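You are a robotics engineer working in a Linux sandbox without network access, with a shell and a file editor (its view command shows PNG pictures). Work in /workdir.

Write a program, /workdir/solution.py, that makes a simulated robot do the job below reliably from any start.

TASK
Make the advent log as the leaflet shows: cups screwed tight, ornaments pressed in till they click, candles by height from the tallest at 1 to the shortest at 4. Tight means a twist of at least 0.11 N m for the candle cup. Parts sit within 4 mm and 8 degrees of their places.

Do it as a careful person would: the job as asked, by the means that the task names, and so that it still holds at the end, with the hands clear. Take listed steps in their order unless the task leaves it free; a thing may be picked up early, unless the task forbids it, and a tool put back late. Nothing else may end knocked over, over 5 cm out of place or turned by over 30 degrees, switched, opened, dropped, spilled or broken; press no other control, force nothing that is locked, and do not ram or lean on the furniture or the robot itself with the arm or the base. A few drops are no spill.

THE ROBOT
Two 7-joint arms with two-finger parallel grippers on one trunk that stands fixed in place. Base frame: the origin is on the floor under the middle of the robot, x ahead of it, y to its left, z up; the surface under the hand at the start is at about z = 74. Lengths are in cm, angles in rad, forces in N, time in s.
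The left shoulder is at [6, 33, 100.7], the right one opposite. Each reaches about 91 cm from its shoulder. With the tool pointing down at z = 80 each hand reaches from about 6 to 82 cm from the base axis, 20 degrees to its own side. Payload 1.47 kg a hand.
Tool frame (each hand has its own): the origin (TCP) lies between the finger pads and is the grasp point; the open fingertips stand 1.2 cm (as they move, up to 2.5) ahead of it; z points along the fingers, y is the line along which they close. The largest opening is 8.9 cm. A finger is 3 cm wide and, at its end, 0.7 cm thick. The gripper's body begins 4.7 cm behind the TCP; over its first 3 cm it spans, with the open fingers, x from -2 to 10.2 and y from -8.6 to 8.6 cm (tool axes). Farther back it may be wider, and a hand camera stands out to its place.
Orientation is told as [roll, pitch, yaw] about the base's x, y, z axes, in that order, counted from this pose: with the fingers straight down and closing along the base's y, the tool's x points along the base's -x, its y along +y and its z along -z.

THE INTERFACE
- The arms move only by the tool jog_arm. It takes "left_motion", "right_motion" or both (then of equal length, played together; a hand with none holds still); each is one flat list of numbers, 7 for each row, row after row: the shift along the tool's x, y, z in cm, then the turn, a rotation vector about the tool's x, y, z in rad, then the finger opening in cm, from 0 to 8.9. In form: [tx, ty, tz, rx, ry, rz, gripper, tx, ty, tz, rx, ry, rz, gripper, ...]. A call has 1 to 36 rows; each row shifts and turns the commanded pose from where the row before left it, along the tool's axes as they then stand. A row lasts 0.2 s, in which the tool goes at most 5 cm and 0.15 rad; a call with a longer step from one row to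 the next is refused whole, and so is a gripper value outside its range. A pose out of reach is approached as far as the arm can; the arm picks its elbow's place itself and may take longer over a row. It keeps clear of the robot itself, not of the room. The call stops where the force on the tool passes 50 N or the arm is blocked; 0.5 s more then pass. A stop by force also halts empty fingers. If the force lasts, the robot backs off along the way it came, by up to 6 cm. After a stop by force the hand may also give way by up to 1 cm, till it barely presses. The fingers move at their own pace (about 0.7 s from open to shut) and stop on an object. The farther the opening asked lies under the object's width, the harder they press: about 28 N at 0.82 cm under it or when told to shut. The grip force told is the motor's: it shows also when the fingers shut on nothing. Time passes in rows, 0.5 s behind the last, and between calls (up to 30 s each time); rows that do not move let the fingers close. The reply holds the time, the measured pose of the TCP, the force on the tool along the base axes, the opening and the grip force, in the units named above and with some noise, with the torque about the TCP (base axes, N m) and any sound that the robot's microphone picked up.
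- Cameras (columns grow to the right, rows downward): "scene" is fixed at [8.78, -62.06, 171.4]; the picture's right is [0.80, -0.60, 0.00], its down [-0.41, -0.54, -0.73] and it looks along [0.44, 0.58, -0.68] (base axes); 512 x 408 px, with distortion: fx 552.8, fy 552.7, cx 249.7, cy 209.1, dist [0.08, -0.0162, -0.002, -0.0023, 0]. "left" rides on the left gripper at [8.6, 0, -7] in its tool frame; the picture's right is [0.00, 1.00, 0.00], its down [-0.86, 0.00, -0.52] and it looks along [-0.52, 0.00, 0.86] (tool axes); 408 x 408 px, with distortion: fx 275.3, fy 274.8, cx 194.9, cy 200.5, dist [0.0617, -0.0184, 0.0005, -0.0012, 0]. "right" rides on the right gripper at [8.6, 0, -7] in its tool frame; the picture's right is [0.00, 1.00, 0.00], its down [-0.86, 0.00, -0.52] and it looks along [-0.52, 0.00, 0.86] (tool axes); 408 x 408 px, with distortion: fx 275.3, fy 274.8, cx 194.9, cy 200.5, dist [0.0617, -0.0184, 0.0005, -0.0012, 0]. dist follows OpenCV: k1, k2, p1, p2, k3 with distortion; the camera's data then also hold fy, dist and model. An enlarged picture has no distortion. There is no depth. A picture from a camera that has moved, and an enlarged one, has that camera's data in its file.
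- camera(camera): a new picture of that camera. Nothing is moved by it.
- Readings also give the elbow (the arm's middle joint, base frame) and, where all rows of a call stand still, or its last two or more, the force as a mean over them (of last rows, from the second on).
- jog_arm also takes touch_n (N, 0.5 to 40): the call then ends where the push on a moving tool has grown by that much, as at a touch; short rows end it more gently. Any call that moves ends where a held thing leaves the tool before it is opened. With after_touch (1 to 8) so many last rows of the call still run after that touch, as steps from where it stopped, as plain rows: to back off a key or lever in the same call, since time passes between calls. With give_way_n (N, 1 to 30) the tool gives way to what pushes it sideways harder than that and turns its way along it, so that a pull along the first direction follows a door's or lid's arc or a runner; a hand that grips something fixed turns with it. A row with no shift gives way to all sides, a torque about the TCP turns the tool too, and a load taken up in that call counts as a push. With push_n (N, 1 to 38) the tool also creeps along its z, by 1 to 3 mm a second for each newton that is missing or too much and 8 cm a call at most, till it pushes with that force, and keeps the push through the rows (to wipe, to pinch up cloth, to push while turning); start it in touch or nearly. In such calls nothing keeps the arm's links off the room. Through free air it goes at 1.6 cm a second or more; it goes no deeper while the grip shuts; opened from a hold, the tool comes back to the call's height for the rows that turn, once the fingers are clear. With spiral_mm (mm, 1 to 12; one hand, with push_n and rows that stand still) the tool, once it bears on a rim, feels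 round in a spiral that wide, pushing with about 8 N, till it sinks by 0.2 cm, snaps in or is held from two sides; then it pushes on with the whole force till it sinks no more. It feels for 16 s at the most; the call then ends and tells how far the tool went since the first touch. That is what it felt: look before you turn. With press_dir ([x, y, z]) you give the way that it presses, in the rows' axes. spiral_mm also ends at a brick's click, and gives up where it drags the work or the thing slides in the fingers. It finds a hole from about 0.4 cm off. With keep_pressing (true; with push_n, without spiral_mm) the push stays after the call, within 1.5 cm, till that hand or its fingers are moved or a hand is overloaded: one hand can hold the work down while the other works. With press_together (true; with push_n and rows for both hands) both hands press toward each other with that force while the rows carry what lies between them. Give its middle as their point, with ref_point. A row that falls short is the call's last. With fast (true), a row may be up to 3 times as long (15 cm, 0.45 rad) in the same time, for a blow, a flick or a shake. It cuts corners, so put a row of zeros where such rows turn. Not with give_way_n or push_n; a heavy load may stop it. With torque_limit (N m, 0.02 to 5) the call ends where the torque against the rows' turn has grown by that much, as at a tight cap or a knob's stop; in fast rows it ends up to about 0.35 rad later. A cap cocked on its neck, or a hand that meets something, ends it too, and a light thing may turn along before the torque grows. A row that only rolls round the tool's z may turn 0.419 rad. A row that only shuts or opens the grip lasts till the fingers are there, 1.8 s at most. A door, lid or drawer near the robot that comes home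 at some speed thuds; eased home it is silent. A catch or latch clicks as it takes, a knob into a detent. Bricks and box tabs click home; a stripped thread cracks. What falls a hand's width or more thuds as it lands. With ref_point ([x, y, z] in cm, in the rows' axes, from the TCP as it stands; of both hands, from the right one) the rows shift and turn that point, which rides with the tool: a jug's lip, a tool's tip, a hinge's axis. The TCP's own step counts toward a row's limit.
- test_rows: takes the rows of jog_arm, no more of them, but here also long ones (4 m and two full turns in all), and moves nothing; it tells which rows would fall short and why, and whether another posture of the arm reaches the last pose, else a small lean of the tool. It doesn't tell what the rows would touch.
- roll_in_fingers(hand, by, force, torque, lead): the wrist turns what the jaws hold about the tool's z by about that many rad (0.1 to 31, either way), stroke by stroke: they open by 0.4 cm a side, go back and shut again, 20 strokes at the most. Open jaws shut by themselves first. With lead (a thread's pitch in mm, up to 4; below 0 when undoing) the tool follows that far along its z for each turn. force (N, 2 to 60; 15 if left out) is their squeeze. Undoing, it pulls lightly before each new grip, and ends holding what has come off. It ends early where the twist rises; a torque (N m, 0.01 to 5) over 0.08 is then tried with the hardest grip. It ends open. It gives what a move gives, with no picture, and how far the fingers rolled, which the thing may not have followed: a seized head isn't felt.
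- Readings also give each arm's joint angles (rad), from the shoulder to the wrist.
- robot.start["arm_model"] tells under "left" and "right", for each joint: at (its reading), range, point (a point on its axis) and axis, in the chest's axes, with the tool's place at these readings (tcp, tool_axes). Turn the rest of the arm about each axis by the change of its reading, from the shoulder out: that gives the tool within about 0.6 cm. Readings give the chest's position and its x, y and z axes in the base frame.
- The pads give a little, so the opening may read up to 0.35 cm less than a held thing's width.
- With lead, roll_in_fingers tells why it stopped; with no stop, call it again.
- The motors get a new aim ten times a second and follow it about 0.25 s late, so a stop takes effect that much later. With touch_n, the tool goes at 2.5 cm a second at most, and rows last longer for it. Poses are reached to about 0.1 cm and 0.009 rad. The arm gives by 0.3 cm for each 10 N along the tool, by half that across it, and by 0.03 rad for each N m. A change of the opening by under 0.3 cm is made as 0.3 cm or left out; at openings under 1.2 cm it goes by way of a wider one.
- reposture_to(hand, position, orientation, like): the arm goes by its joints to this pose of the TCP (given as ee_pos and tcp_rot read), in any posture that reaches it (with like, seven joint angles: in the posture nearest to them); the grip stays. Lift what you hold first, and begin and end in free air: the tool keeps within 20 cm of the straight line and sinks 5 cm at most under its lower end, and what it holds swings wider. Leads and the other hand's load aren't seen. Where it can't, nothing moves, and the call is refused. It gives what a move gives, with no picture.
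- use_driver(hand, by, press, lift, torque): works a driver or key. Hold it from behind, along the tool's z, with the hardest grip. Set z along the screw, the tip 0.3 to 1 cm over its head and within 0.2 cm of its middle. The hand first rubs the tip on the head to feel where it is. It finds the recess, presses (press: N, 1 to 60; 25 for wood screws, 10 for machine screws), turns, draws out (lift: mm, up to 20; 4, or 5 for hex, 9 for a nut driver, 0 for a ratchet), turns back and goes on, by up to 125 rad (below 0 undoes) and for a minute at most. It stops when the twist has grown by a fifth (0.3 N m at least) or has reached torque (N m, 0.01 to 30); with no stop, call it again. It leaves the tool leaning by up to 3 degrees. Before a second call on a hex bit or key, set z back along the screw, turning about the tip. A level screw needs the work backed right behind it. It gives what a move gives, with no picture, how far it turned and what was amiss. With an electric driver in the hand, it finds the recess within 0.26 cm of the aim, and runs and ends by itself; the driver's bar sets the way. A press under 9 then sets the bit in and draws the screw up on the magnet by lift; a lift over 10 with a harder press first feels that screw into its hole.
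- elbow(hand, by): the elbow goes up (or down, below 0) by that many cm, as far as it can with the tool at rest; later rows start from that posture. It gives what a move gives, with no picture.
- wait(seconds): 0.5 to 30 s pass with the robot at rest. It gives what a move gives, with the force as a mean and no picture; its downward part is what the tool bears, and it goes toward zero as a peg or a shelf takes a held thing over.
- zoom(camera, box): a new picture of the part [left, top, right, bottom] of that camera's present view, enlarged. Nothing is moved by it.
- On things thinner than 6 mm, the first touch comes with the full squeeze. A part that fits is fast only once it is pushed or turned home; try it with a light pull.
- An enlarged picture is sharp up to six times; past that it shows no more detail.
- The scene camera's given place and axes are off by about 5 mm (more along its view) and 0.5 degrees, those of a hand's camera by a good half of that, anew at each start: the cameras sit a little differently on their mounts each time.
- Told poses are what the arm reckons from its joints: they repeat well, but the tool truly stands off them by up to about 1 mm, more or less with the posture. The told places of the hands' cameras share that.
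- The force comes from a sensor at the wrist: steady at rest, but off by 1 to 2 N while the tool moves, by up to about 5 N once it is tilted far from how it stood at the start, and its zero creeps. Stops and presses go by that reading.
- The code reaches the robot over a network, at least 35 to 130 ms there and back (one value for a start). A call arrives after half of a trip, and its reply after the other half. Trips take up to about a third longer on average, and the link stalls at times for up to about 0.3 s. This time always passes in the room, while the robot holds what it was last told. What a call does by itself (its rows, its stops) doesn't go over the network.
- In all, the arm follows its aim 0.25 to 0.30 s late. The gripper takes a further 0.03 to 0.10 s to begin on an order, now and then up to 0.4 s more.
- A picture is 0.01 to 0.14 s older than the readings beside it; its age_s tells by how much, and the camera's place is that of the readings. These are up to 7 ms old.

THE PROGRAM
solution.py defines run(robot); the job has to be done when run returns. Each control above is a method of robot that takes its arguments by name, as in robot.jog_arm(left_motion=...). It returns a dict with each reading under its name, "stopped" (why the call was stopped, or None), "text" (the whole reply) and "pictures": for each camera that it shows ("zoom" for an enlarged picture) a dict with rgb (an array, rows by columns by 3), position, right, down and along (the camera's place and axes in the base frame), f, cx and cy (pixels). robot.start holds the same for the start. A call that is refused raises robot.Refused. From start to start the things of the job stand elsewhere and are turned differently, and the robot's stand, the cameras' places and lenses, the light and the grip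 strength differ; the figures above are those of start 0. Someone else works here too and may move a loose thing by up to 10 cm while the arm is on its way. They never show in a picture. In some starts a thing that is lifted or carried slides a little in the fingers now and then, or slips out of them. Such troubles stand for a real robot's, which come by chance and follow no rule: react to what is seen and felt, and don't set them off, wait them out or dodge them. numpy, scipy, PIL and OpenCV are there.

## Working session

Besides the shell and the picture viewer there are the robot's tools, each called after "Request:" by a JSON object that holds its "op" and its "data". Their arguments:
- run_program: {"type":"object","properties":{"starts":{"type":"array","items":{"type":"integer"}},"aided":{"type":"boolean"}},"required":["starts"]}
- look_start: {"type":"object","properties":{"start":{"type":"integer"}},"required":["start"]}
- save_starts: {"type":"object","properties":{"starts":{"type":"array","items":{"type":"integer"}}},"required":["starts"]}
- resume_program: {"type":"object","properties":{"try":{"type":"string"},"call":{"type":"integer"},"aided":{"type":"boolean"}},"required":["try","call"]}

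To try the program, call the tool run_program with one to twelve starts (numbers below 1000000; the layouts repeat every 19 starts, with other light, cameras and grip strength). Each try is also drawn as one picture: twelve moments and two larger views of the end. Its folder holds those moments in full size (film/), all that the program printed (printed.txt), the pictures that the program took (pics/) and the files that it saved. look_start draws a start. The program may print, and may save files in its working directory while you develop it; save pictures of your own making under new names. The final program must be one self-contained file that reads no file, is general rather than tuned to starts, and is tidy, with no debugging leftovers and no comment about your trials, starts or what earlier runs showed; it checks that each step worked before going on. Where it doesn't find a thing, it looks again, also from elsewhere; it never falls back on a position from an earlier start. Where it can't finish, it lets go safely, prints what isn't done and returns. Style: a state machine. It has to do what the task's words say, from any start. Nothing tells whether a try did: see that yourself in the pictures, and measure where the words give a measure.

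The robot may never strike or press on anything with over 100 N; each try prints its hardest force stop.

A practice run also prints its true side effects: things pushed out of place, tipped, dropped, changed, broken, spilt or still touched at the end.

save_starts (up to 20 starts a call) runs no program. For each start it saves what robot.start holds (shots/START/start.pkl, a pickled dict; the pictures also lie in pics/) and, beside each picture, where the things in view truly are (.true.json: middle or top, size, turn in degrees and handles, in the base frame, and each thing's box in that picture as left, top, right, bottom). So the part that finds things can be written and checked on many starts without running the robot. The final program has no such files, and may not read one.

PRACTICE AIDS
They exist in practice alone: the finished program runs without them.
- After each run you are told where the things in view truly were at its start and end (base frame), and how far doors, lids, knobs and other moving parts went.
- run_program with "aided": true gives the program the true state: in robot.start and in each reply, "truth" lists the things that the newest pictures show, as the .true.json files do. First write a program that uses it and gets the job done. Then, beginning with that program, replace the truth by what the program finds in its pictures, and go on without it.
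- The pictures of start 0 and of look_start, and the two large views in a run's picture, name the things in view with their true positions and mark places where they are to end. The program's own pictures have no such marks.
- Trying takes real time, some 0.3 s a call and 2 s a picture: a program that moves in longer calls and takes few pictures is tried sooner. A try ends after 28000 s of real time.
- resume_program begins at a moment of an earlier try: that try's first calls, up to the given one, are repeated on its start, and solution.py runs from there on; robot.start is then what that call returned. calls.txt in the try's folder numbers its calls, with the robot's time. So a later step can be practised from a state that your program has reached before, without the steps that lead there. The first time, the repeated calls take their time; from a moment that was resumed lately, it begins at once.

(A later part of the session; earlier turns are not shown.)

```bash
cd /workdir; ls; wc -l src/*.py; cat src/a_head.py src/b_parts.py
```

```text
dev.py
devlib.py
ds.py
exp.py
kin.py
mont.py
pics
runs
shots
solution.py
src
start0
t1.py
t10.py
t11.py
t12.py
t13.py
t2.py
t3.py
t4.py
t5.py
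t6.py
t7.py
t8.py
t9.py
v
  136 src/a_head.py
   86 src/b_parts.py
  102 src/c_view.py
  211 src/d_scene.py
  295 src/e_find.py
  190 src/f_arm.py
  247 src/g_plan.py
 1267 total
"""Builds the advent log that the leaflet shows, with two arms and their hand cameras.

The job is a state machine (class Job, at the end). Lengths are in cm, angles in rad, forces in N.
"""
import functools
import itertools
import math
from dataclasses import dataclass, field

import cv2
import numpy as np
from scipy.ndimage import uniform_filter
from scipy.optimize import least_squares
from scipy.spatial.distance import cdist
from scipy.spatial.transform import Rotation

cv2.setNumThreads(1)

HANDS = ('left', 'right')
SIDE = {'left': 1, 'right': -1}
UP = np.array([0.0, 0.0, 1.0])

TABLE = 74.0
WORK_AREA = np.array([[28.0, -56.0], [90.0, 56.0]])
BOARD_SIZE = np.array([18.0, 20.0, 1.6])
SHEET_WIDTH, SHEET_LENGTH, SHEET_LEAN, STAND_DEPTH = 42.0, 29.7, math.radians(27), 19.3

# The log's own frame lies in its top face; x points to the hole between the numbers 1 and 2.
LOG_RADIUS, LOG_HEIGHT, STUD_HEIGHT, PEG_LENGTH = 10.8, 4.5, 0.8, 1.1
LOG_TOP = TABLE + LOG_HEIGHT
STUDS = [(4.7, 4.7), (4.7, -4.7), (-4.7, -4.7), (-4.7, 4.7)]
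HOLES = {'cone': [(7.78, 0.0), (-7.78, 0.0)], 'toadstool': [(0.0, 7.78), (0.0, -7.78)], 'star': [(0.0, 0.0)]}
DIGITS = [
    [(3.16, 7.49), (5.05, 7.49), (4.59, 7.93)],
    [(4.59, -7.02), (4.97, -7.2), (5.08, -7.59), (4.95, -7.95), (4.53, -8.06), (4.17, -7.88), (3.16, -7.02),
     (3.16, -8.16)],
    [(-4.77, -7.02), (-5.03, -7.38), (-5.03, -7.8), (-4.74, -8.11), (-4.35, -8.11), (-4.09, -7.9), (-4.02, -7.54),
     (-3.91, -7.9), (-3.6, -8.06), (-3.29, -7.88), (-3.16, -7.46), (-3.34, -7.1)],
    [(-5.05, 7.25), (-3.19, 7.25), (-4.51, 8.19), (-4.51, 6.87)],
]


# ---------------------------------------------------------------- geometry

def unit(v):
    return v / np.maximum(np.linalg.norm(v, axis=-1, keepdims=True), 1e-9)


def turn(rotvec):
    return Rotation.from_rotvec(rotvec).as_matrix()


def rotvec_of(matrix):
    return Rotation.from_matrix(matrix).as_rotvec()


def angle_between(a, b):
    return np.arccos(np.clip(np.sum(a * b, axis=-1), -1, 1))


def leaning(tilt, heading, spin=0.0):
    """Axes whose z leans by tilt from the vertical toward heading."""
    return Rotation.from_euler('ZYZ', [heading, tilt, spin]).as_matrix()


def grid(*axes):
    return np.stack(np.meshgrid(*axes, indexing='ij'), -1).reshape(-1, len(axes))


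def span(half, step):
    return np.arange(-round(half / step), round(half / step) + 1) * step


def ramp(x, zero, one):
    return np.clip((x - zero) / (one - zero), 0, 1)


@dataclass
class Pose:
    p: np.ndarray
    R: np.ndarray

    def __matmul__(self, other):
        return Pose(self.p + self.R @ other.p, self.R @ other.R)

    def __call__(self, points):
        return np.asarray(points, float) @ self.R.T + self.p

    @property
    def axis(self):
        return self.R[:, 2]

    def inverse(self):
        return Pose(-self.R.T @ self.p, self.R.T)

    def shifted(self, by):
        return Pose(self.p + by, self.R)

    def turned(self, rotvec, about):
        R = turn(rotvec)
        return Pose(about + R @ (self.p - about), R @ self.R)


def flat(x, y, z, yaw=0.0):
    return Pose(np.array([x, y, z], float), turn(UP * yaw))


def yaw_of(pose):
    return math.atan2(pose.R[1, 0], pose.R[0, 0])


@dataclass
class Solid:
    """A box (three half sizes) or a cylinder along z (radius, half length)."""
    pose: Pose
    half: tuple

    def distance(self, points):
        local = (points - self.pose.p) @ self.pose.R
        if len(self.half) == 2:
            local = np.stack([np.hypot(local[..., 0], local[..., 1]), local[..., 2]], -1)
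        out = np.abs(local) - self.half
        return np.linalg.norm(np.maximum(out, 0), axis=-1) + np.minimum(out.max(-1), 0)

    def moved(self, pose):
        return Solid(pose @ self.pose, self.half)


def rod(z0, z1, radius):
    return Solid(flat(0, 0, (z0 + z1) / 2), (radius, (z1 - z0) / 2))


def lathe(*profile):
    """Corners of a round body from (height, radius) pairs."""
    a = np.linspace(0, 2 * np.pi, 24, endpoint=False)
    return np.vstack([np.c_[r * np.cos(a), r * np.sin(a), np.full(24, z)] for z, r in profile])


# ---------------------------------------------------------------- the parts

@dataclass(eq=False)
class Kind:
    """A part's shape. Its z runs from its foot to its head."""
    name: str
    colour: str
    pieces: list        # (colour, corners of a convex piece)
    solids: list        # what the hand has to keep clear of
    body: float         # height of the middle of what shows its colour
    lying: float        # tilt at which it rests on its side

    @property
    def family(self):
        return self.name.split()[-1]

    @property
    def corners(self):
        return np.vstack([corners for _, corners in self.pieces])

    @property
    def length(self):
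        return self.corners[:, 2].max()


def star_points(middle, outer, inner, thickness):
    for k in range(5):
        a = (k + np.array([0, -0.5, 0, 0.5])) * 2 * np.pi / 5
        r = np.array([0, inner, outer, inner])
        yield 'brass', np.vstack([np.c_[r * np.sin(a), np.full(4, y), middle + r * np.cos(a)]
                                  for y in (-thickness / 2, thickness / 2)])


def candle(name, height):
    return Kind(name + ' candle', 'red', [('red', lathe((0, 0.98), (height - 0.92, 0.98), (height - 0.5, 0.3)))],
                [rod(0, height - 0.2, 1.0)], height / 2, math.pi / 2)


PEG = ('peg', lathe((0, 0.2), (0.12, 0.28), (PEG_LENGTH, 0.28)))
CUP = Kind('cup', 'brass',
           [('brass', lathe((0, 1.33), (0.8, 1.33))), ('brass', lathe((0.8, 1.19), (2.4, 1.2))),
            ('brass', lathe((2.4, 1.2), (2.74, 1.46), (2.8, 1.46)))],
           [rod(0, 2.4, 1.35), rod(2.4, 2.8, 1.5)], 1.4, math.radians(86))
CONE = Kind('cone', 'brown',
            [PEG, ('brown', lathe((1.15, 0.75), (1.6, 1.3), (2.3, 1.41), (3.2, 1.32), (4.4, 0.96), (5.47, 0.28)))],
            [rod(0, 1.1, 0.3), rod(1.1, 4.0, 1.45), rod(4.0, 5.5, 1.0)], 3.0, math.radians(105))
TOADSTOOL = Kind('toadstool', 'red',
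                 [PEG, ('pale', lathe((1.1, 0.77), (1.6, 0.8), (3.05, 0.58))),
                  ('red', lathe((3.05, 1.63), (3.4, 1.6), (3.95, 1.37), (4.45, 0.88), (4.7, 0.25)))],
                 [rod(0, 1.1, 0.3), rod(1.1, 3.0, 0.8), rod(3.0, 4.0, 1.65), rod(4.0, 4.7, 1.2)], 3.7,
                 math.radians(99))
STAR = Kind('star', 'brass',
            [PEG, ('brass', lathe((1.1, 0.77), (2.25, 0.77), (2.6, 0.28))), ('brass', lathe((2.6, 0.27), (7.5, 0.27))),
             *star_points(8.33, 2.56, 1.17, 0.78)],
            [rod(0, 7.5, 0.3), rod(1.1, 2.4, 0.8), Solid(Pose(8.33 * UP, turn([np.pi / 2, 0, 0])), (2.5, 0.4))],
            8.33, math.radians(93))
CANDLES = [candle('tallest', 12.5), candle('tall', 10.0), candle('short', 7.5), candle('shortest', 5.0)]
KIT = [CUP] * 4 + [CONE] * 2 + [TOADSTOOL] * 2 + [STAR] + CANDLES


@dataclass(eq=False)
class Part:
    kind: Kind
    pose: Pose
    views: list = field(default_factory=list)

    @property
    def middle(self):
        return self.pose(UP * self.kind.body)

    @property
    def tilt(self):
        return angle_between(self.pose.axis, UP)

    @property
    def solids(self):
        return [solid.moved(self.pose) for solid in self.kind.solids]

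    @property
    def frame(self):
        """Its pose; for a round part, spun so that y is level."""
        if self.kind is STAR:
            return self.pose
        return Pose(self.pose.p, leaning(self.tilt, math.atan2(self.pose.axis[1], self.pose.axis[0])))
```

```bash
cd /workdir; cat src/c_view.py src/d_scene.py
```

```text
# ---------------------------------------------------------------- pictures

@dataclass
class Camera:
    """What is learnt about one camera: its colour cast and how it sits on its mount."""
    white: np.ndarray = None
    mount: Pose = field(default_factory=lambda: flat(0, 0, 0))

    def balance(self, pictures):
        """Takes the table, the greyest large surface, as white."""
        pixels = np.vstack([rgb[::4, ::4].reshape(-1, 3) for rgb in pictures]).astype(np.float32)
        grey = (np.ptp(pixels, axis=1) < 0.3 * pixels.max(1)) & (pixels.min(1) > 70)
        table = np.median(pixels[grey], 0)
        self.white = table / table.mean()


def colour_maps(rgb, white):
    """How much each pixel looks like each material, from 0 to 1."""
    r, g, b = cv2.split(cv2.GaussianBlur(rgb.astype(np.float32), (0, 0), 0.8) / white)
    yellow, orange = (g - b) / (r + 8), (r - g) / (r + 8)
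    glint = ramp(yellow - 1.6 * orange, -0.02, 0.04) * ramp(yellow, 0.13, 0.19) * ramp(r, 25, 45)
    brass = np.maximum(ramp(yellow, 0.29, 0.37), glint)
    red = ramp(orange, 0.38, 0.52) * ramp(yellow, 0.25, 0.15)
    brown = ramp(r - 150 * orange, 110, 85) * ramp(orange, 0.09, 0.17) * ramp(yellow, 0.2, 0.15) * (1 - red)
    wood = ramp(yellow, 0.11, 0.17) * ramp(r, 60, 90) * (1 - brass) * (1 - brown)
    pale = ramp(r - b, 6, 16) * ramp(yellow, 0.17, 0.11) * ramp(r, 95, 125) * ramp(orange, 0.2, 0.12)
    black = ramp(r, 65, 45) * ramp(orange, 0.17, 0.09)
    return {'brass': brass, 'red': red, 'brown': brown, 'wood': wood, 'pale': pale, 'black': black}


class View:
    """An undistorted picture, with the place it was taken from."""

    def __init__(self, picture, camera, robot_balls):
        u, _, vt = np.linalg.svd(np.array([picture['right'], picture['down'], picture['along']]).T)
        self.told = Pose(np.array(picture['position'], float), u @ vt)
        self.camera = camera
        self.rgb = np.ascontiguousarray(picture['rgb'])
        self.size = np.array(self.rgb.shape[1::-1])
        self.f, self.centre = picture['f'], np.array([picture['cx'], picture['cy']])
        self.robot_balls = robot_balls
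        self.evidence = {}

    @property
    def pose(self):
        return self.told @ self.camera.mount

    def project(self, points, pose=None):
        pose = pose or self.pose
        local = (points - pose.p) @ pose.R
        return local[..., :2] / np.maximum(local[..., 2:], 0.5) * self.f + self.centre

    def scale(self, point):
        """Pixels for each cm at that point."""
        pose = self.pose
        return self.f / max((point - pose.p) @ pose.axis, 0.5)

    def shows(self, point, margin=0.0):
        uv, rim = self.project(point), margin * self.scale(point)
        return (point - self.pose.p) @ self.pose.axis > 3 and np.all((uv > -rim) & (uv < self.size + rim))

    def sample(self, image, uv, outside):
        """The image at a table of pixels."""
        return cv2.remap(image, np.clip(uv, -9, 9999).astype(np.float32), None, cv2.INTER_LINEAR, borderValue=outside)

    def on_plane(self, image, plane, half, step):
        """The image as it lies in the x-y plane of a pose, rows along y and columns along x."""
        pose = self.pose
        half = np.round(np.broadcast_to(half, 2) / step).astype(int)
        corner = plane([-half[0] * step, -half[1] * step, 0])
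        lens = np.array([[self.f, 0, self.centre[0]], [0, self.f, self.centre[1]], [0, 0, 1]])
        matrix = lens @ pose.R.T @ np.c_[plane.R[:, :2] * step, corner - pose.p]
        out = cv2.warpPerspective(image, matrix, tuple(2 * half + 1), flags=cv2.INTER_LINEAR | cv2.WARP_INVERSE_MAP)
        x, y = np.arange(2 * half[0] + 1), np.arange(2 * half[1] + 1)[:, None]
        out[matrix[2, 0] * x + matrix[2, 1] * y + matrix[2, 2] < 1] = 0
        return out

    def paint(self, mask, corners, value=1, grow=0):
        hull = cv2.convexHull(np.clip(self.project(corners), -5000, 5000).astype(np.float32))
        hull = np.round(hull * 16).astype(np.int32)
        cv2.fillConvexPoly(mask, hull, value, shift=4)
        if grow:
            cv2.polylines(mask, [hull], True, value, 2 * grow, shift=4)

    def blank(self):
        return np.zeros(self.rgb.shape[:2], np.uint8)

    def robot_mask(self):
        """Where the robot may be in the picture."""
        mask, pose = self.blank(), self.pose
        for ball in self.robot_balls:
            if (ball[:3] - pose.p) @ pose.axis > ball[3] + 1:
                centre = self.project(ball[:3], pose)
                radius = (ball[3] + 0.3) * self.scale(ball[:3]) / (unit(ball[:3] - pose.p) @ pose.axis)
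                if np.abs(centre).max() < 20000:
                    cv2.circle(mask, (int(centre[0]), int(centre[1])), int(radius), 1, -1)
        return mask

    def colours(self):
        return colour_maps(self.rgb, self.camera.white)


# ---------------------------------------------------------------- finding the log, the boards and the leaflet

MARK_STEP = 0.05
LOG_MARKS = [np.array([hole]) for holes in HOLES.values() for hole in holes] + [np.array(d) for d in DIGITS]


def draw_marks(marks, middle, half, step, yaw=0.0):
    """A picture of holes and digits as they lie on the log, round that middle."""
    n = round(half / step)
    image = np.zeros((2 * n + 1, 2 * n + 1), np.uint8)
    for mark in marks:
        points = np.round((((mark - middle) @ turn(UP * yaw)[:2, :2].T) / step + n) * 16).astype(np.int32)
        if len(mark) == 1:
            cv2.circle(image, points[0].tolist(), round(0.3 / step * 16), 255, -1, cv2.LINE_AA, 4)
        else:
            cv2.polylines(image, [points], False, 255, max(1, round(0.2 / step)), cv2.LINE_AA, 4)
    return cv2.GaussianBlur(image.astype(np.float32) / 255, (0, 0), 1.2)


def dark_marks(view, plane, half, step):
    """Small dark things on a bright ground, as they lie in that plane."""
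    image = view.on_plane(view.rgb[..., 0].astype(np.float32), plane, half, step)
    n = round(0.5 / step) * 2 + 1
    ground = cv2.morphologyEx(image, cv2.MORPH_CLOSE, np.ones((n, n), np.uint8))
    return ramp(1 - image / (ground + 1), 0.2, 0.7) * ramp(ground, 70, 110)


def area_plane(z):
    return flat(*WORK_AREA.mean(0), z), np.ptp(WORK_AREA, axis=0) / 2


def area_point(index, step):
    """x and y of a (row, column) in a picture of the work area."""
    return WORK_AREA[0] + np.array(index)[::-1] * step


def gather(views, images, z, step):
    """The mean of what the views show over the work area at height z."""
    plane, half = area_plane(z)
    total = sum(view.on_plane(image, plane, half, step) for view, image in zip(views, images))
    return total[..., :-1] / (total[..., -1:] + 0.5)


def peak(image):
    return np.unravel_index(np.argmax(image), image.shape)


def wood_and_bark(view):
    maps, seen = view.colours(), 1 - view.robot_mask().astype(np.float32)
    return np.dstack([maps['wood'], np.maximum(maps['brown'], maps['black']), np.ones_like(seen)]) * seen[..., None]


def find_log(views, yaw=None):
    """The log's rough pose: a wooden disc in a ring of bark, turned as its holes and digits tell."""
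    step = 0.5
    seen = gather(views, map(wood_and_bark, views), LOG_TOP, step)
    r = np.hypot(*np.meshgrid(span(12, step), span(12, step)))
    disc, ring = (r < LOG_RADIUS - 1).astype(np.float32), (abs(r - LOG_RADIUS + 0.2) < 0.4).astype(np.float32)
    score = (cv2.filter2D(seen[..., 0], -1, disc / disc.sum(), borderType=cv2.BORDER_CONSTANT)
             + cv2.filter2D(seen[..., 1] - seen[..., 0], -1, ring / ring.sum(), borderType=cv2.BORDER_CONSTANT))
    if score.max() < 0.5:
        return None
    plane, step = flat(*area_point(peak(score), step), LOG_TOP), 0.1
    turns = np.radians(np.arange(0, 360, 3)) if yaw is None else yaw + np.radians(span(75, 3))
    patterns = [draw_marks(LOG_MARKS, 0, 9.8, step, a) for a in turns]
    inside = np.hypot(*np.meshgrid(span(11.3, step), span(11.3, step))) < LOG_RADIUS - 0.8
    marks = sorted((dark_marks(view, plane, 11.3, step) * inside for view in views if view.shows(plane.p, 5)),
                   key=np.sum)[-6:]
    seen = cv2.GaussianBlur(np.mean(marks, 0), (0, 0), 1.5)
    fits = np.array([cv2.matchTemplate(seen, pattern, cv2.TM_CCOEFF_NORMED) for pattern in patterns])
    k, row, column = peak(fits)
    return flat(*(plane.p[:2] + np.array([column, row]) * step - 1.5), LOG_TOP, turns[k])


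def sight_marks(view, log, reach):
    """(place on the log, pixel) of each hole and digit seen within reach of where it should be."""
    found = []
    for mark in LOG_MARKS:
        middle = (mark.min(0) + mark.max(0)) / 2
        plane, half = log @ flat(*middle, 0), 0.6 if len(mark) == 1 else 1.25
        if not view.shows(plane.p, -half):
            continue
        fit = cv2.matchTemplate(dark_marks(view, plane, half + reach, MARK_STEP),
                                draw_marks([mark], middle, half, MARK_STEP), cv2.TM_CCOEFF_NORMED)
        row, column = peak(fit)
        if fit[row, column] < 0.8 or not (0 < row < len(fit) - 1 and 0 < column < len(fit) - 1):
            continue
        shift = [k + (c - a) / (2 * (2 * b - a - c) + 1e-9) for k, (a, b, c) in
                 ((column, fit[row, column - 1:column + 2]), (row, fit[row - 1:row + 2, column]))]
        found.append((np.append(middle, 0), view.project(plane([*(np.array(shift) * MARK_STEP - reach), 0]))))
    return found


def fit_log(views, log, cameras=()):
    """The log's exact pose and how many sightings agree; given cameras, their mounts are fitted too."""
    def unpack(x):
        mounts = {id(c): Pose(m[:3], turn(m[3:])) for c, m in zip(cameras, x[3:].reshape(-1, 6))}
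        return flat(x[0], x[1], LOG_TOP, x[2]), mounts

    def misses(x):
        pose, mounts = unpack(x)
        return np.vstack([(view.project(pose(places), view.told @ mounts.get(id(view.camera), view.camera.mount))
                           - pixels) / (view.scale(log.p) * 0.03 + 0.2) for view, places, pixels in sightings])

    x = np.r_[log.p[:2], yaw_of(log), np.zeros(6 * len(cameras))]
    start, doubt = x.copy(), np.r_[5, 5, 1, np.tile([0.3] * 3 + [0.005] * 3, len(cameras))]
    for reach in (1.2, 0.4):
        sightings = [(view, *map(np.array, zip(*found))) for view in views if (found := sight_marks(view, log, reach))]
        if not sightings:
            return log, 0
        x = least_squares(lambda x: np.r_[misses(x).ravel(), (x - start) / doubt], x, x_scale=doubt, loss='soft_l1').x
        log, mounts = unpack(x)
        for camera in cameras:
            camera.mount = mounts[id(camera)]
    return log, int(np.sum(np.linalg.norm(misses(x), axis=1) < 4))


def find_shape(seen, step, weight, half, yaws):
    """Where a flat shape fits best in a picture of the work area: (score, x, y, yaw).

    weight(x, y) is positive where the shape should show and negative where it should not."""
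    def kernel(yaw, x, y):
        c, s = math.cos(yaw), math.sin(yaw)
        k = weight(c * x + s * y, c * y - s * x)
        return (k / np.abs(k).sum()).astype(np.float32)

    coarse, (x, y) = cv2.blur(seen, (3, 3))[::3, ::3].copy(), np.meshgrid(*[span(half, 3 * step)] * 2)
    fits = np.array([cv2.filter2D(coarse, -1, kernel(yaw, x, y), borderType=cv2.BORDER_CONSTANT) for yaw in yaws])
    k, *index = peak(fits)
    x, y = np.meshgrid(*[span(half, step)] * 2)
    patch = cv2.getRectSubPix(cv2.copyMakeBorder(seen, *[len(x)] * 4, cv2.BORDER_CONSTANT), (len(x) + 8,) * 2,
                              (3 * int(index[1]) + len(x), 3 * int(index[0]) + len(x)))
    yaws = yaws[k] + np.radians(span(3, 0.5))
    fits = np.array([cv2.matchTemplate(patch, kernel(yaw, x, y), cv2.TM_CCORR) for yaw in yaws])
    k, *shift = peak(fits)
    return fits.max(), *area_point(3 * np.array(index) + shift - 4, step), yaws[k]


def log_corners(log):
    return log(lathe((-LOG_HEIGHT, LOG_RADIUS + 0.2), (0, LOG_RADIUS + 0.2)))


def surface_evidence(view, log):
    """For board and for paper: +1 where it shows, -1 where the ground shows, 0 where something hides it."""
    maps, hidden = view.colours(), view.robot_mask()
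    view.paint(hidden, log_corners(log))
    seen = (1 - hidden) * np.clip(1 - maps['brass'] - maps['red'] - maps['black'], 0, 1)
    bright = ramp(view.rgb[..., 0] / np.float32(np.median(view.rgb[::4, ::4, 0]) + 1), 0.65, 0.85)
    return np.dstack([2 * maps['wood'] * bright - 1, 2 * maps['pale'] - 1, np.ones_like(seen)]) * seen[..., None]


def find_furniture(views, log):
    """The boards and the leaflet's stand, each as a pose on the table."""
    def board_weight(x, y):
        out = np.maximum(abs(x) - BOARD_SIZE[0] / 2, abs(y) - BOARD_SIZE[1] / 2)
        return np.clip(-out / 0.2, -1, 1) * ramp(abs(out), 2.0, 1.0)

    def sheet_weight(x, y):
        out = np.maximum(-x, abs(y) - SHEET_WIDTH / 2)
        return np.clip(-out / 0.2, -1, 1) * ramp(out, 3.0, 2.0) * (abs(x) < 1.3)

    step, boards = 0.15, []
    evidence = [surface_evidence(view, log) for view in views]
    wood = gather(views, evidence, TABLE + BOARD_SIZE[2], step)[..., 0].copy()
    for _ in range(2):
        score, x, y, yaw = find_shape(wood, step, board_weight, 16, np.radians(np.arange(0, 180, 4)))
        if score > 0.25:
            boards.append(flat(x, y, TABLE, yaw))
            corners = boards[-1](np.array([[-1, -1, 0], [1, -1, 0], [1, 1, 0], [-1, 1, 0]]) * BOARD_SIZE / 2)
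            cv2.fillConvexPoly(wood, np.round((corners[:, :2] - WORK_AREA[0]) / step).astype(np.int32), -1)
    paper = gather(views, evidence, TABLE, step)[..., 1].copy()
    score, x, y, yaw = find_shape(paper, step, sheet_weight, 25, np.radians(span(12, 2)))
    return boards, flat(x, y, TABLE, yaw) if score > 0.15 else None


@dataclass
class Scene:
    """Where everything was last seen."""
    log: Pose = None
    boards: list = field(default_factory=list)
    leaflet: Pose = None
    parts: list = field(default_factory=list)

    @property
    def log_solid(self):
        return rod(-LOG_HEIGHT, 0, LOG_RADIUS).moved(self.log)

    @property
    def board_solids(self):
        return [Solid(board.shifted(UP * BOARD_SIZE[2] / 2), BOARD_SIZE / 2) for board in self.boards]

    @property
    def leaflet_solids(self):
        sheet = self.leaflet @ Pose(np.zeros(3), turn([0, SHEET_LEAN, 0])) @ flat(1.5, 0, SHEET_LENGTH / 2)
        return [Solid(sheet, (2.2, SHEET_WIDTH / 2 + 0.5, SHEET_LENGTH / 2)),
                Solid(self.leaflet @ flat(STAND_DEPTH / 2, 0, 0), (STAND_DEPTH / 2, SHEET_WIDTH / 2 + 0.5, 0.3))]

    def stud(self, k):
        return self.log @ flat(*STUDS[k], 0)

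    @property
    def platforms(self):
        return [self.log_solid, *self.board_solids]

    def floor_under(self, point, margin=0.0):
        """The height of the table, a board or the log at that place, or within the margin of it."""
        tops = [solid.pose.p[2] + solid.half[-1] for solid in self.platforms
                if solid.distance(np.append(point[:2], solid.pose.p[2])) < margin]
        return max(tops, default=TABLE)
```

```bash
cd /workdir; cat src/e_find.py
```

```text
# ---------------------------------------------------------------- finding the parts

COLOURS = ('brass', 'red', 'brown', 'pale', 'peg')
VOXEL = 0.5


def read_colours(view, scene, point=None, held=False):
    """Stores for each colour where the view shows it (228), shows none of it (28) or cannot tell (128)."""
    pose = view.pose
    if point is None:
        point = pose.p + pose.axis * (pose.p[2] - TABLE) / max(-pose.axis[2], 0.5)
    maps, robot = view.colours(), view.robot_mask()
    speckle = cv2.getStructuringElement(cv2.MORPH_ELLIPSE, (int(0.25 * view.scale(point)) * 2 + 3,) * 2)
    dark_sides, view.log_mask = view.blank(), view.blank()
    if not held:
        for board in scene.board_solids:
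            corners = board.pose(grid(*[(-h, h) for h in board.half + 0.1]))
            view.paint(dark_sides, corners)
            view.paint(dark_sides, board.pose(grid(*[(-h, h) for h in board.half[:2] - 0.25], [board.half[2]])), 0)
        view.paint(dark_sides, log_corners(scene.log))
        view.paint(dark_sides, scene.log(lathe((0, LOG_RADIUS - 1.0))), 0)
        view.paint(view.log_mask, log_corners(scene.log))
    brass = maps['brass']
    red = cv2.morphologyEx(maps['red'], cv2.MORPH_CLOSE, speckle)
    brown = cv2.morphologyEx(maps['brown'] * (1 - dark_sides), cv2.MORPH_CLOSE, speckle)
    ground = np.clip(1 - brass - red - brown, 0, 1)
    if not held:
        ground, brown = ground * (1 - robot), brown * (1 - robot)
    bright = ground * np.clip(1 - maps['black'] - maps['brown'], 0, 1)
    layers = (brass - ground, red - ground, brown - bright * (1 - maps['pale']),
              bright * (2 * maps['pale'] + maps['wood'] - 1), bright * (2 * maps['wood'] - 1))
    view.evidence = {colour: (100 * layer + 128.5).astype(np.uint8) for colour, layer in zip(COLOURS, layers)}
    return view


def visible_pieces(kind, pose, scene):
    """The part's pieces in the room, less what is sunk in a hole; scene is None for a part in the air."""
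    sunk = scene.floor_under(pose.p, 0.3) - pose.p[2] if scene and pose.axis[2] > 0.95 else 0.0
    sunk = sunk if sunk < 1.6 else 0.0
    return [(colour, pose(np.maximum(corners, [-9, -9, sunk]))) for colour, corners in kind.pieces
            if corners[:, 2].max() > sunk + 0.3]


def outline(view, pieces):
    """For each piece: its colour, and points of the part's outline with their outward normals in the picture."""
    hulls, spacing, eye = [], max(0.25 * view.scale(pieces[0][1][0]), 3), view.pose
    for colour, corners in pieces:
        uv = view.project(corners, eye)
        order = cv2.convexHull(uv.astype(np.float32), returnPoints=False)[:, 0]
        order = np.append(order, order[0])
        edges = np.diff(uv[order], axis=0)
        hulls.append((colour, corners[order], uv[order], unit(edges[:, ::-1] * [1, -1]), np.hypot(*edges.T) + 1e-9))
    for k, (colour, corners, uv, normals, lengths) in enumerate(hulls):
        ends = np.cumsum(lengths)
        along = np.arange(spacing / 2, ends[-1], spacing)
        edge = np.searchsorted(ends, along)
        back = ((ends[edge] - along) / lengths[edge])[:, None]
        pixels = uv[edge] * back + uv[edge + 1] * (1 - back)
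        free = np.ones(len(edge), bool)
        for _, _, other, walls, _ in hulls[:k] + hulls[k + 1:]:
            free &= (pixels @ walls.T - np.sum(other[:-1] * walls, 1)).max(1, initial=-1) > 0.1
        if free.any():
            yield colour, (corners[edge] * back + corners[edge + 1] * (1 - back))[free], normals[edge[free]]


def hidden_by(platforms, points, eye):
    """Which points lie behind the top of a board or of the log."""
    hidden = np.zeros(len(points), bool)
    for solid in platforms:
        below = solid.pose.p[2] + solid.half[-1] - points[:, 2]
        if below.max() > 0.01:
            crossing = points + (eye - points) * (below / (eye[2] - points[:, 2]))[:, None]
            hidden |= (below > 0.01) & (solid.distance(crossing) < 0.15)
    return hidden


def edge_misses(view, pieces, reach, platforms):
    """Outline points, the direction in space in which each is measured, its miss in cm and its weight."""
    eye, scale = view.pose, view.scale(pieces[0][1][0])
    step = max(reach * scale / 8, 0.6)
    steps = np.arange(-11, 12) * step
    edges = list(outline(view, pieces))
    if not edges:
        return np.zeros((0, 8))
    profiles = np.vstack([view.sample(view.evidence[colour], view.project(points, eye)[:, None]
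                                      + steps[:, None] * normals[:, None], 128) for colour, points, normals in edges])
    points, normals = (np.vstack([edge[k] for edge in edges]) for k in (1, 2))
    sums = np.cumsum(profiles - 128.0, 1) / 300
    inside, outside = sums[:, 3:-3] - sums[:, :-6], sums[:, 6:] - sums[:, 3:-3]
    contrast, each = inside - outside, np.arange(len(points))
    best = np.argmax(contrast[:, 1:-1] - 0.03 * abs(np.arange(-7, 8)), 1) + 1
    a, b, c = (contrast[each, best + k] for k in (-1, 0, 1))
    miss = (best - 7.5 + np.clip((c - a) / (2 * np.maximum(2 * b - a - c, 0.05)), -1, 1)) * step
    weight = np.clip(np.minimum(inside[each, best], -outside[each, best]), 0, 1) * ~hidden_by(platforms, points, eye.p)
    ways = np.c_[normals, -np.sum(normals * (view.project(points, eye) - view.centre), 1) / view.f] @ eye.R.T
    return np.c_[points, ways, miss * ((points - eye.p) @ eye.axis) / view.f, weight / (0.03 + 1 / scale) ** 2]


FREE, UPRIGHT = np.array([20, 20, 20, 40, 40, 40.0]), np.array([20, 20, 1e9, 1e9, 1e9, 40])


def fit_part(kind, pose, views, scene, stiffness=FREE, reaches=(0.7, 0.7, 0.5, 0.4, 0.3, 0.2, 0.2)):
    """Moves the pose till the part's outline lies on the colour edges of all views."""
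    platforms = scene.platforms if scene else []
    for reach in reaches:
        pieces = visible_pieces(kind, pose, scene)
        rows = np.vstack([edge_misses(view, pieces, reach, platforms) for view in views])
        middle, corners = pose(UP * kind.body), np.vstack([corners for _, corners in pieces])
        lowest = corners[corners[:, 2].argmin()]
        if scene and abs(gap := scene.floor_under(middle) + 0.03 - lowest[2]) < 0.7:
            rows = np.vstack([rows, [*lowest, *UP, gap, 4000]])
        miss = rows[:, 6]
        J = np.c_[rows[:, 3:6], np.cross(rows[:, :3] - middle, rows[:, 3:6])]
        x = np.zeros(6)
        for softness in (1.0, 0.4, 0.25):
            weight = rows[:, 7] / (1 + ((miss - J @ x) / (softness * reach)) ** 2)
            x = np.linalg.solve(J.T @ (J * weight[:, None]) + np.diag(stiffness), J.T @ (weight * miss))
        pose = pose.turned(x[3:], middle).shifted(x[:3])
    return pose


def support(views, kind, pose, scene):
    """Over all views, in cm2: the part's area that shows its colours less what shows none; the area that tells."""
    middle, pieces = pose(UP * kind.body), visible_pieces(kind, pose, scene)
    total = np.zeros(2)
    for view in views:
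        labels, eye = view.blank(), view.pose
        for colour, corners in pieces if (eye.p - middle) @ pose.axis > 0 else pieces[::-1]:
            view.paint(labels, corners, COLOURS.index(colour) + 1)
        x, y, w, h = cv2.boundingRect(labels)
        window = np.s_[y:y + h, x:x + w]
        for colour, share in ((kind.colour, 1.0), ('pale', 0.4)):
            seen = (view.evidence[colour][window] - 128.0) * (labels[window] == COLOURS.index(colour) + 1) / 100
            if middle[2] < LOG_TOP:
                seen = np.maximum(seen, view.log_mask[window] - 1.0)
            total += np.array([seen.sum(), np.abs(seen).sum()]) * share / view.scale(middle) ** 2
    return total


def plausibility(kind, pose, scene):
    """1 for a part that rests on something, less for one that floats or is sunk into something."""
    corners = np.vstack([corners for _, corners in visible_pieces(kind, pose, scene)])
    gap = min(corners[:, 2].min() - TABLE, *(solid.distance(corners).min() for solid in scene.platforms))
    return 1 / (1 + max(abs(gap) - 0.35, 0))


def fit_lying(kind, pose, views, scene):
    """Fits a part in any pose; gives its support, weighed by how plausible the pose is, and the pose."""
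    pose = fit_part(kind, pose, views, scene)
    return support(views, kind, pose, scene) * [plausibility(kind, pose, scene), 1], pose


def fit_standing(kind, pose, views, scene):
    """The same for each way in which the part could stand upright there, on something or in a hole."""
    middle = pose(UP * kind.body)
    floors = {scene.floor_under(middle, margin) for margin in (-0.5, 1.0)}
    for floor, depth in itertools.product(floors, {'cup': [0], 'candle': [0, 1.2]}.get(kind.family, [PEG_LENGTH])):
        if floor - depth >= TABLE and abs(floor - depth + kind.body - middle[2]) < 1.8:
            fitted = fit_part(kind, flat(*middle[:2], floor - depth, yaw_of(pose)), views, scene, UPRIGHT)
            yield support(views, kind, fitted, scene) * [1.08 if depth else 1.04, 1], fitted


def resting_turns(kind):
    """Ways in which the part may stand, lie or lean."""
    degrees = {'cup': (40, 86, 135, 180), 'cone': (45, 78, 105, 140), 'toadstool': (35, 70, 99, 127, 157, 180),
               'star': (55, 78, 93), 'candle': (75, 90)}[kind.family]
    spins = np.radians((0, 45, 90, 135)) if kind is STAR else (0,)
    count = 24 if kind.family in ('star', 'candle') else 12
    headings = np.linspace(0, 2 * np.pi, count, endpoint=False)
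    turns = [leaning(0, heading) for heading in (headings[:count // 2] if kind is STAR else [0])]
    turns += [leaning(math.radians(tilt), heading, spin) for tilt in degrees for spin in spins
              for heading in (headings if tilt < 180 else [0])]
    return np.array(turns)


def inner_points(kind):
    """Points that fill the part's coloured body, from its middle."""
    points = grid(span(2.5, VOXEL), span(2.5, VOXEL), np.arange(VOXEL / 2, kind.length, VOXEL))
    inside = np.min([solid.distance(points) for solid in kind.solids], 0) < -0.15
    lowest = min(corners[:, 2].min() for colour, corners in kind.pieces if colour == kind.colour)
    return points[inside & (points[:, 2] > lowest)] - UP * kind.body


class Votes:
    """For each small cube over the table, how well the views agree that it has a part's colour."""

    def __init__(self, views, scene):
        self.origin = np.append(WORK_AREA[0], TABLE + VOXEL / 2)
        heights = self.origin[2] + np.arange(36) * VOXEL
        agree = tell = 0
        for view in views:
            high = np.dstack([view.evidence[colour] for colour in COLOURS[:3]]).astype(np.int16) - 128
            low = np.where(view.log_mask[..., None], np.maximum(high, 0), high)
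            seen = np.array([view.on_plane(low if z < LOG_TOP else high, *area_plane(z), VOXEL) for z in heights])
            agree, tell = agree + seen, tell + np.abs(seen)
        self.volume = ((3 * agree - tell) / (2 * tell + np.float32(200))).transpose(3, 2, 1, 0)
        lumps = uniform_filter(np.maximum(self.volume, 0), (0, 3, 3, 3))
        self.seeds = np.argwhere(lumps > 0.25)
        self.strengths = lumps[tuple(self.seeds.T)]
        self.places = self.origin + self.seeds[:, 1:] * VOXEL
        for solid in scene.platforms + scene.leaflet_solids:
            self.clear(solid, 0.0)

    def clear(self, solid, margin):
        gone = solid.distance(self.places) < margin
        self.strengths[gone] = 0
        self.volume[tuple(self.seeds[gone].T)] = 0

    def best(self, colours):
        """The colour and place of the strongest lump of these colours, and its strength."""
        strengths = self.strengths * np.isin(self.seeds[:, 0], [COLOURS.index(colour) for colour in colours])
        if not strengths.any():
            return None, None, 0
        k = strengths.argmax()
        return COLOURS[self.seeds[k, 0]], self.places[k], strengths[k]

    def climb(self, kind, seed):
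        """The poses near the seed in which the part takes in most votes."""
        volume, turns = self.volume[COLOURS.index(kind.colour)], resting_turns(kind)
        filling = inner_points(kind)
        shapes = filling[::len(filling) // 70 | 1] @ turns.transpose(0, 2, 1) / VOXEL
        middles = np.tile((seed - self.origin) / VOXEL, (len(turns), 1))
        for _ in range(14):
            moves = np.concatenate([np.tile(np.vstack([[0, 0, 0], np.eye(3), -np.eye(3)]), (len(turns), 1, 1)),
                                    turns[:, None, :, 2] * [[2], [-2]]], 1)
            index = np.round((middles[:, None] + moves)[:, :, None] + shapes[:, None]).astype(int)
            inside = np.clip(index, 0, np.array(volume.shape) - 1)
            votes = np.where(index[..., 2] < 0, -0.5, volume[inside[..., 0], inside[..., 1], inside[..., 2]]).sum(2)
            if not votes.argmax(1).any():
                break
            middles += moves[np.arange(len(turns)), votes.argmax(1)]
        return [Pose(self.origin + middles[k] * VOXEL - turns[k][:, 2] * kind.body, turns[k])
                for k in np.argsort(-votes.max(1))[:5 if kind is STAR else 1]]


def best_pose(kind, guesses, views, scene):
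    """Fits the part from each guess, then from the other resting turns that look best; (support, pose)."""
    def best():
        return max(fits, key=lambda fit: fit[0][0])

    def merit(pose):
        return -support(views, kind, pose, scene)[0] * plausibility(kind, pose, scene)

    fits = [fit_lying(kind, pose, views, scene) for pose in guesses]
    if kind.family not in ('star', 'candle'):
        middle = best()[1](UP * kind.body)
        others = sorted((Pose(middle - R[:, 2] * kind.body, R) for R in resting_turns(kind)), key=merit)
        others = sorted((fit_part(kind, pose, views, scene, FREE, (1.0, 0.7)) for pose in others[:10]), key=merit)
        fits += [fit_lying(kind, pose, views, scene) for pose in others[:2]]
    pose = best()[1]
    if kind is CUP or (kind.family in ('cone', 'candle') and abs(pose.axis[2]) < 0.8):
        fits.append(fit_lying(kind, pose.turned(pose.R[:, 0] * np.pi, pose(UP * kind.body)), views, scene))
    fits += fit_standing(kind, pose, views, scene)
    return best()


def explain_away(part, views):
    """Takes a part's own pixels out of the views, so that they count for no other."""
    for view in views:
        mask = view.blank()
        for _, corners in part.kind.pieces:
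            view.paint(mask, part.pose(corners), grow=1)
        for colour, image in view.evidence.items():
            image[(mask > 0) & ((image < 128) | (colour in (part.kind.colour, 'brown')))] = 128


def find_parts(views, scene, wanted, known=()):
    """Looks for the wanted kinds of parts, besides the known parts, in views from several places."""
    for view in views:
        read_colours(view, scene)
    for part in known:
        explain_away(part, views)
    votes, wanted, found = Votes(views, scene), list(wanted), []
    for solid in [solid for part in known for solid in part.solids]:
        votes.clear(solid, 0.5)
    for _ in range(80):
        colour, seed, strength = votes.best({kind.colour for kind in wanted})
        if strength < 0.25:
            break
        near = [view for view in views if view.shows(seed, 1.0)]
        if sum(view.sample(view.evidence[colour], view.project(seed)[None, None], 128) > 160 for view in near) >= 2:
            kinds = [kind for kind in dict.fromkeys(wanted) if kind.colour == colour]
            fits = [(*best_pose(kind, votes.climb(kind, seed), near, scene), kind) for kind in kinds]
            (agrees, tells), pose, kind = max(fits, key=lambda fit: fit[0][0])
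            if DEBUG: print(colour, seed, strength, [(f[2].name, f[0]) for f in fits])
            if agrees > max(0.55 * tells, 7.0):
                found.append(Part(kind, pose))
                wanted.remove(kind)
                explain_away(found[-1], views)
                for solid in found[-1].solids:
                    votes.clear(solid, 0.7)
        votes.clear(rod(-1, 1, 1).moved(flat(*seed)), 0.0)
    return found
```

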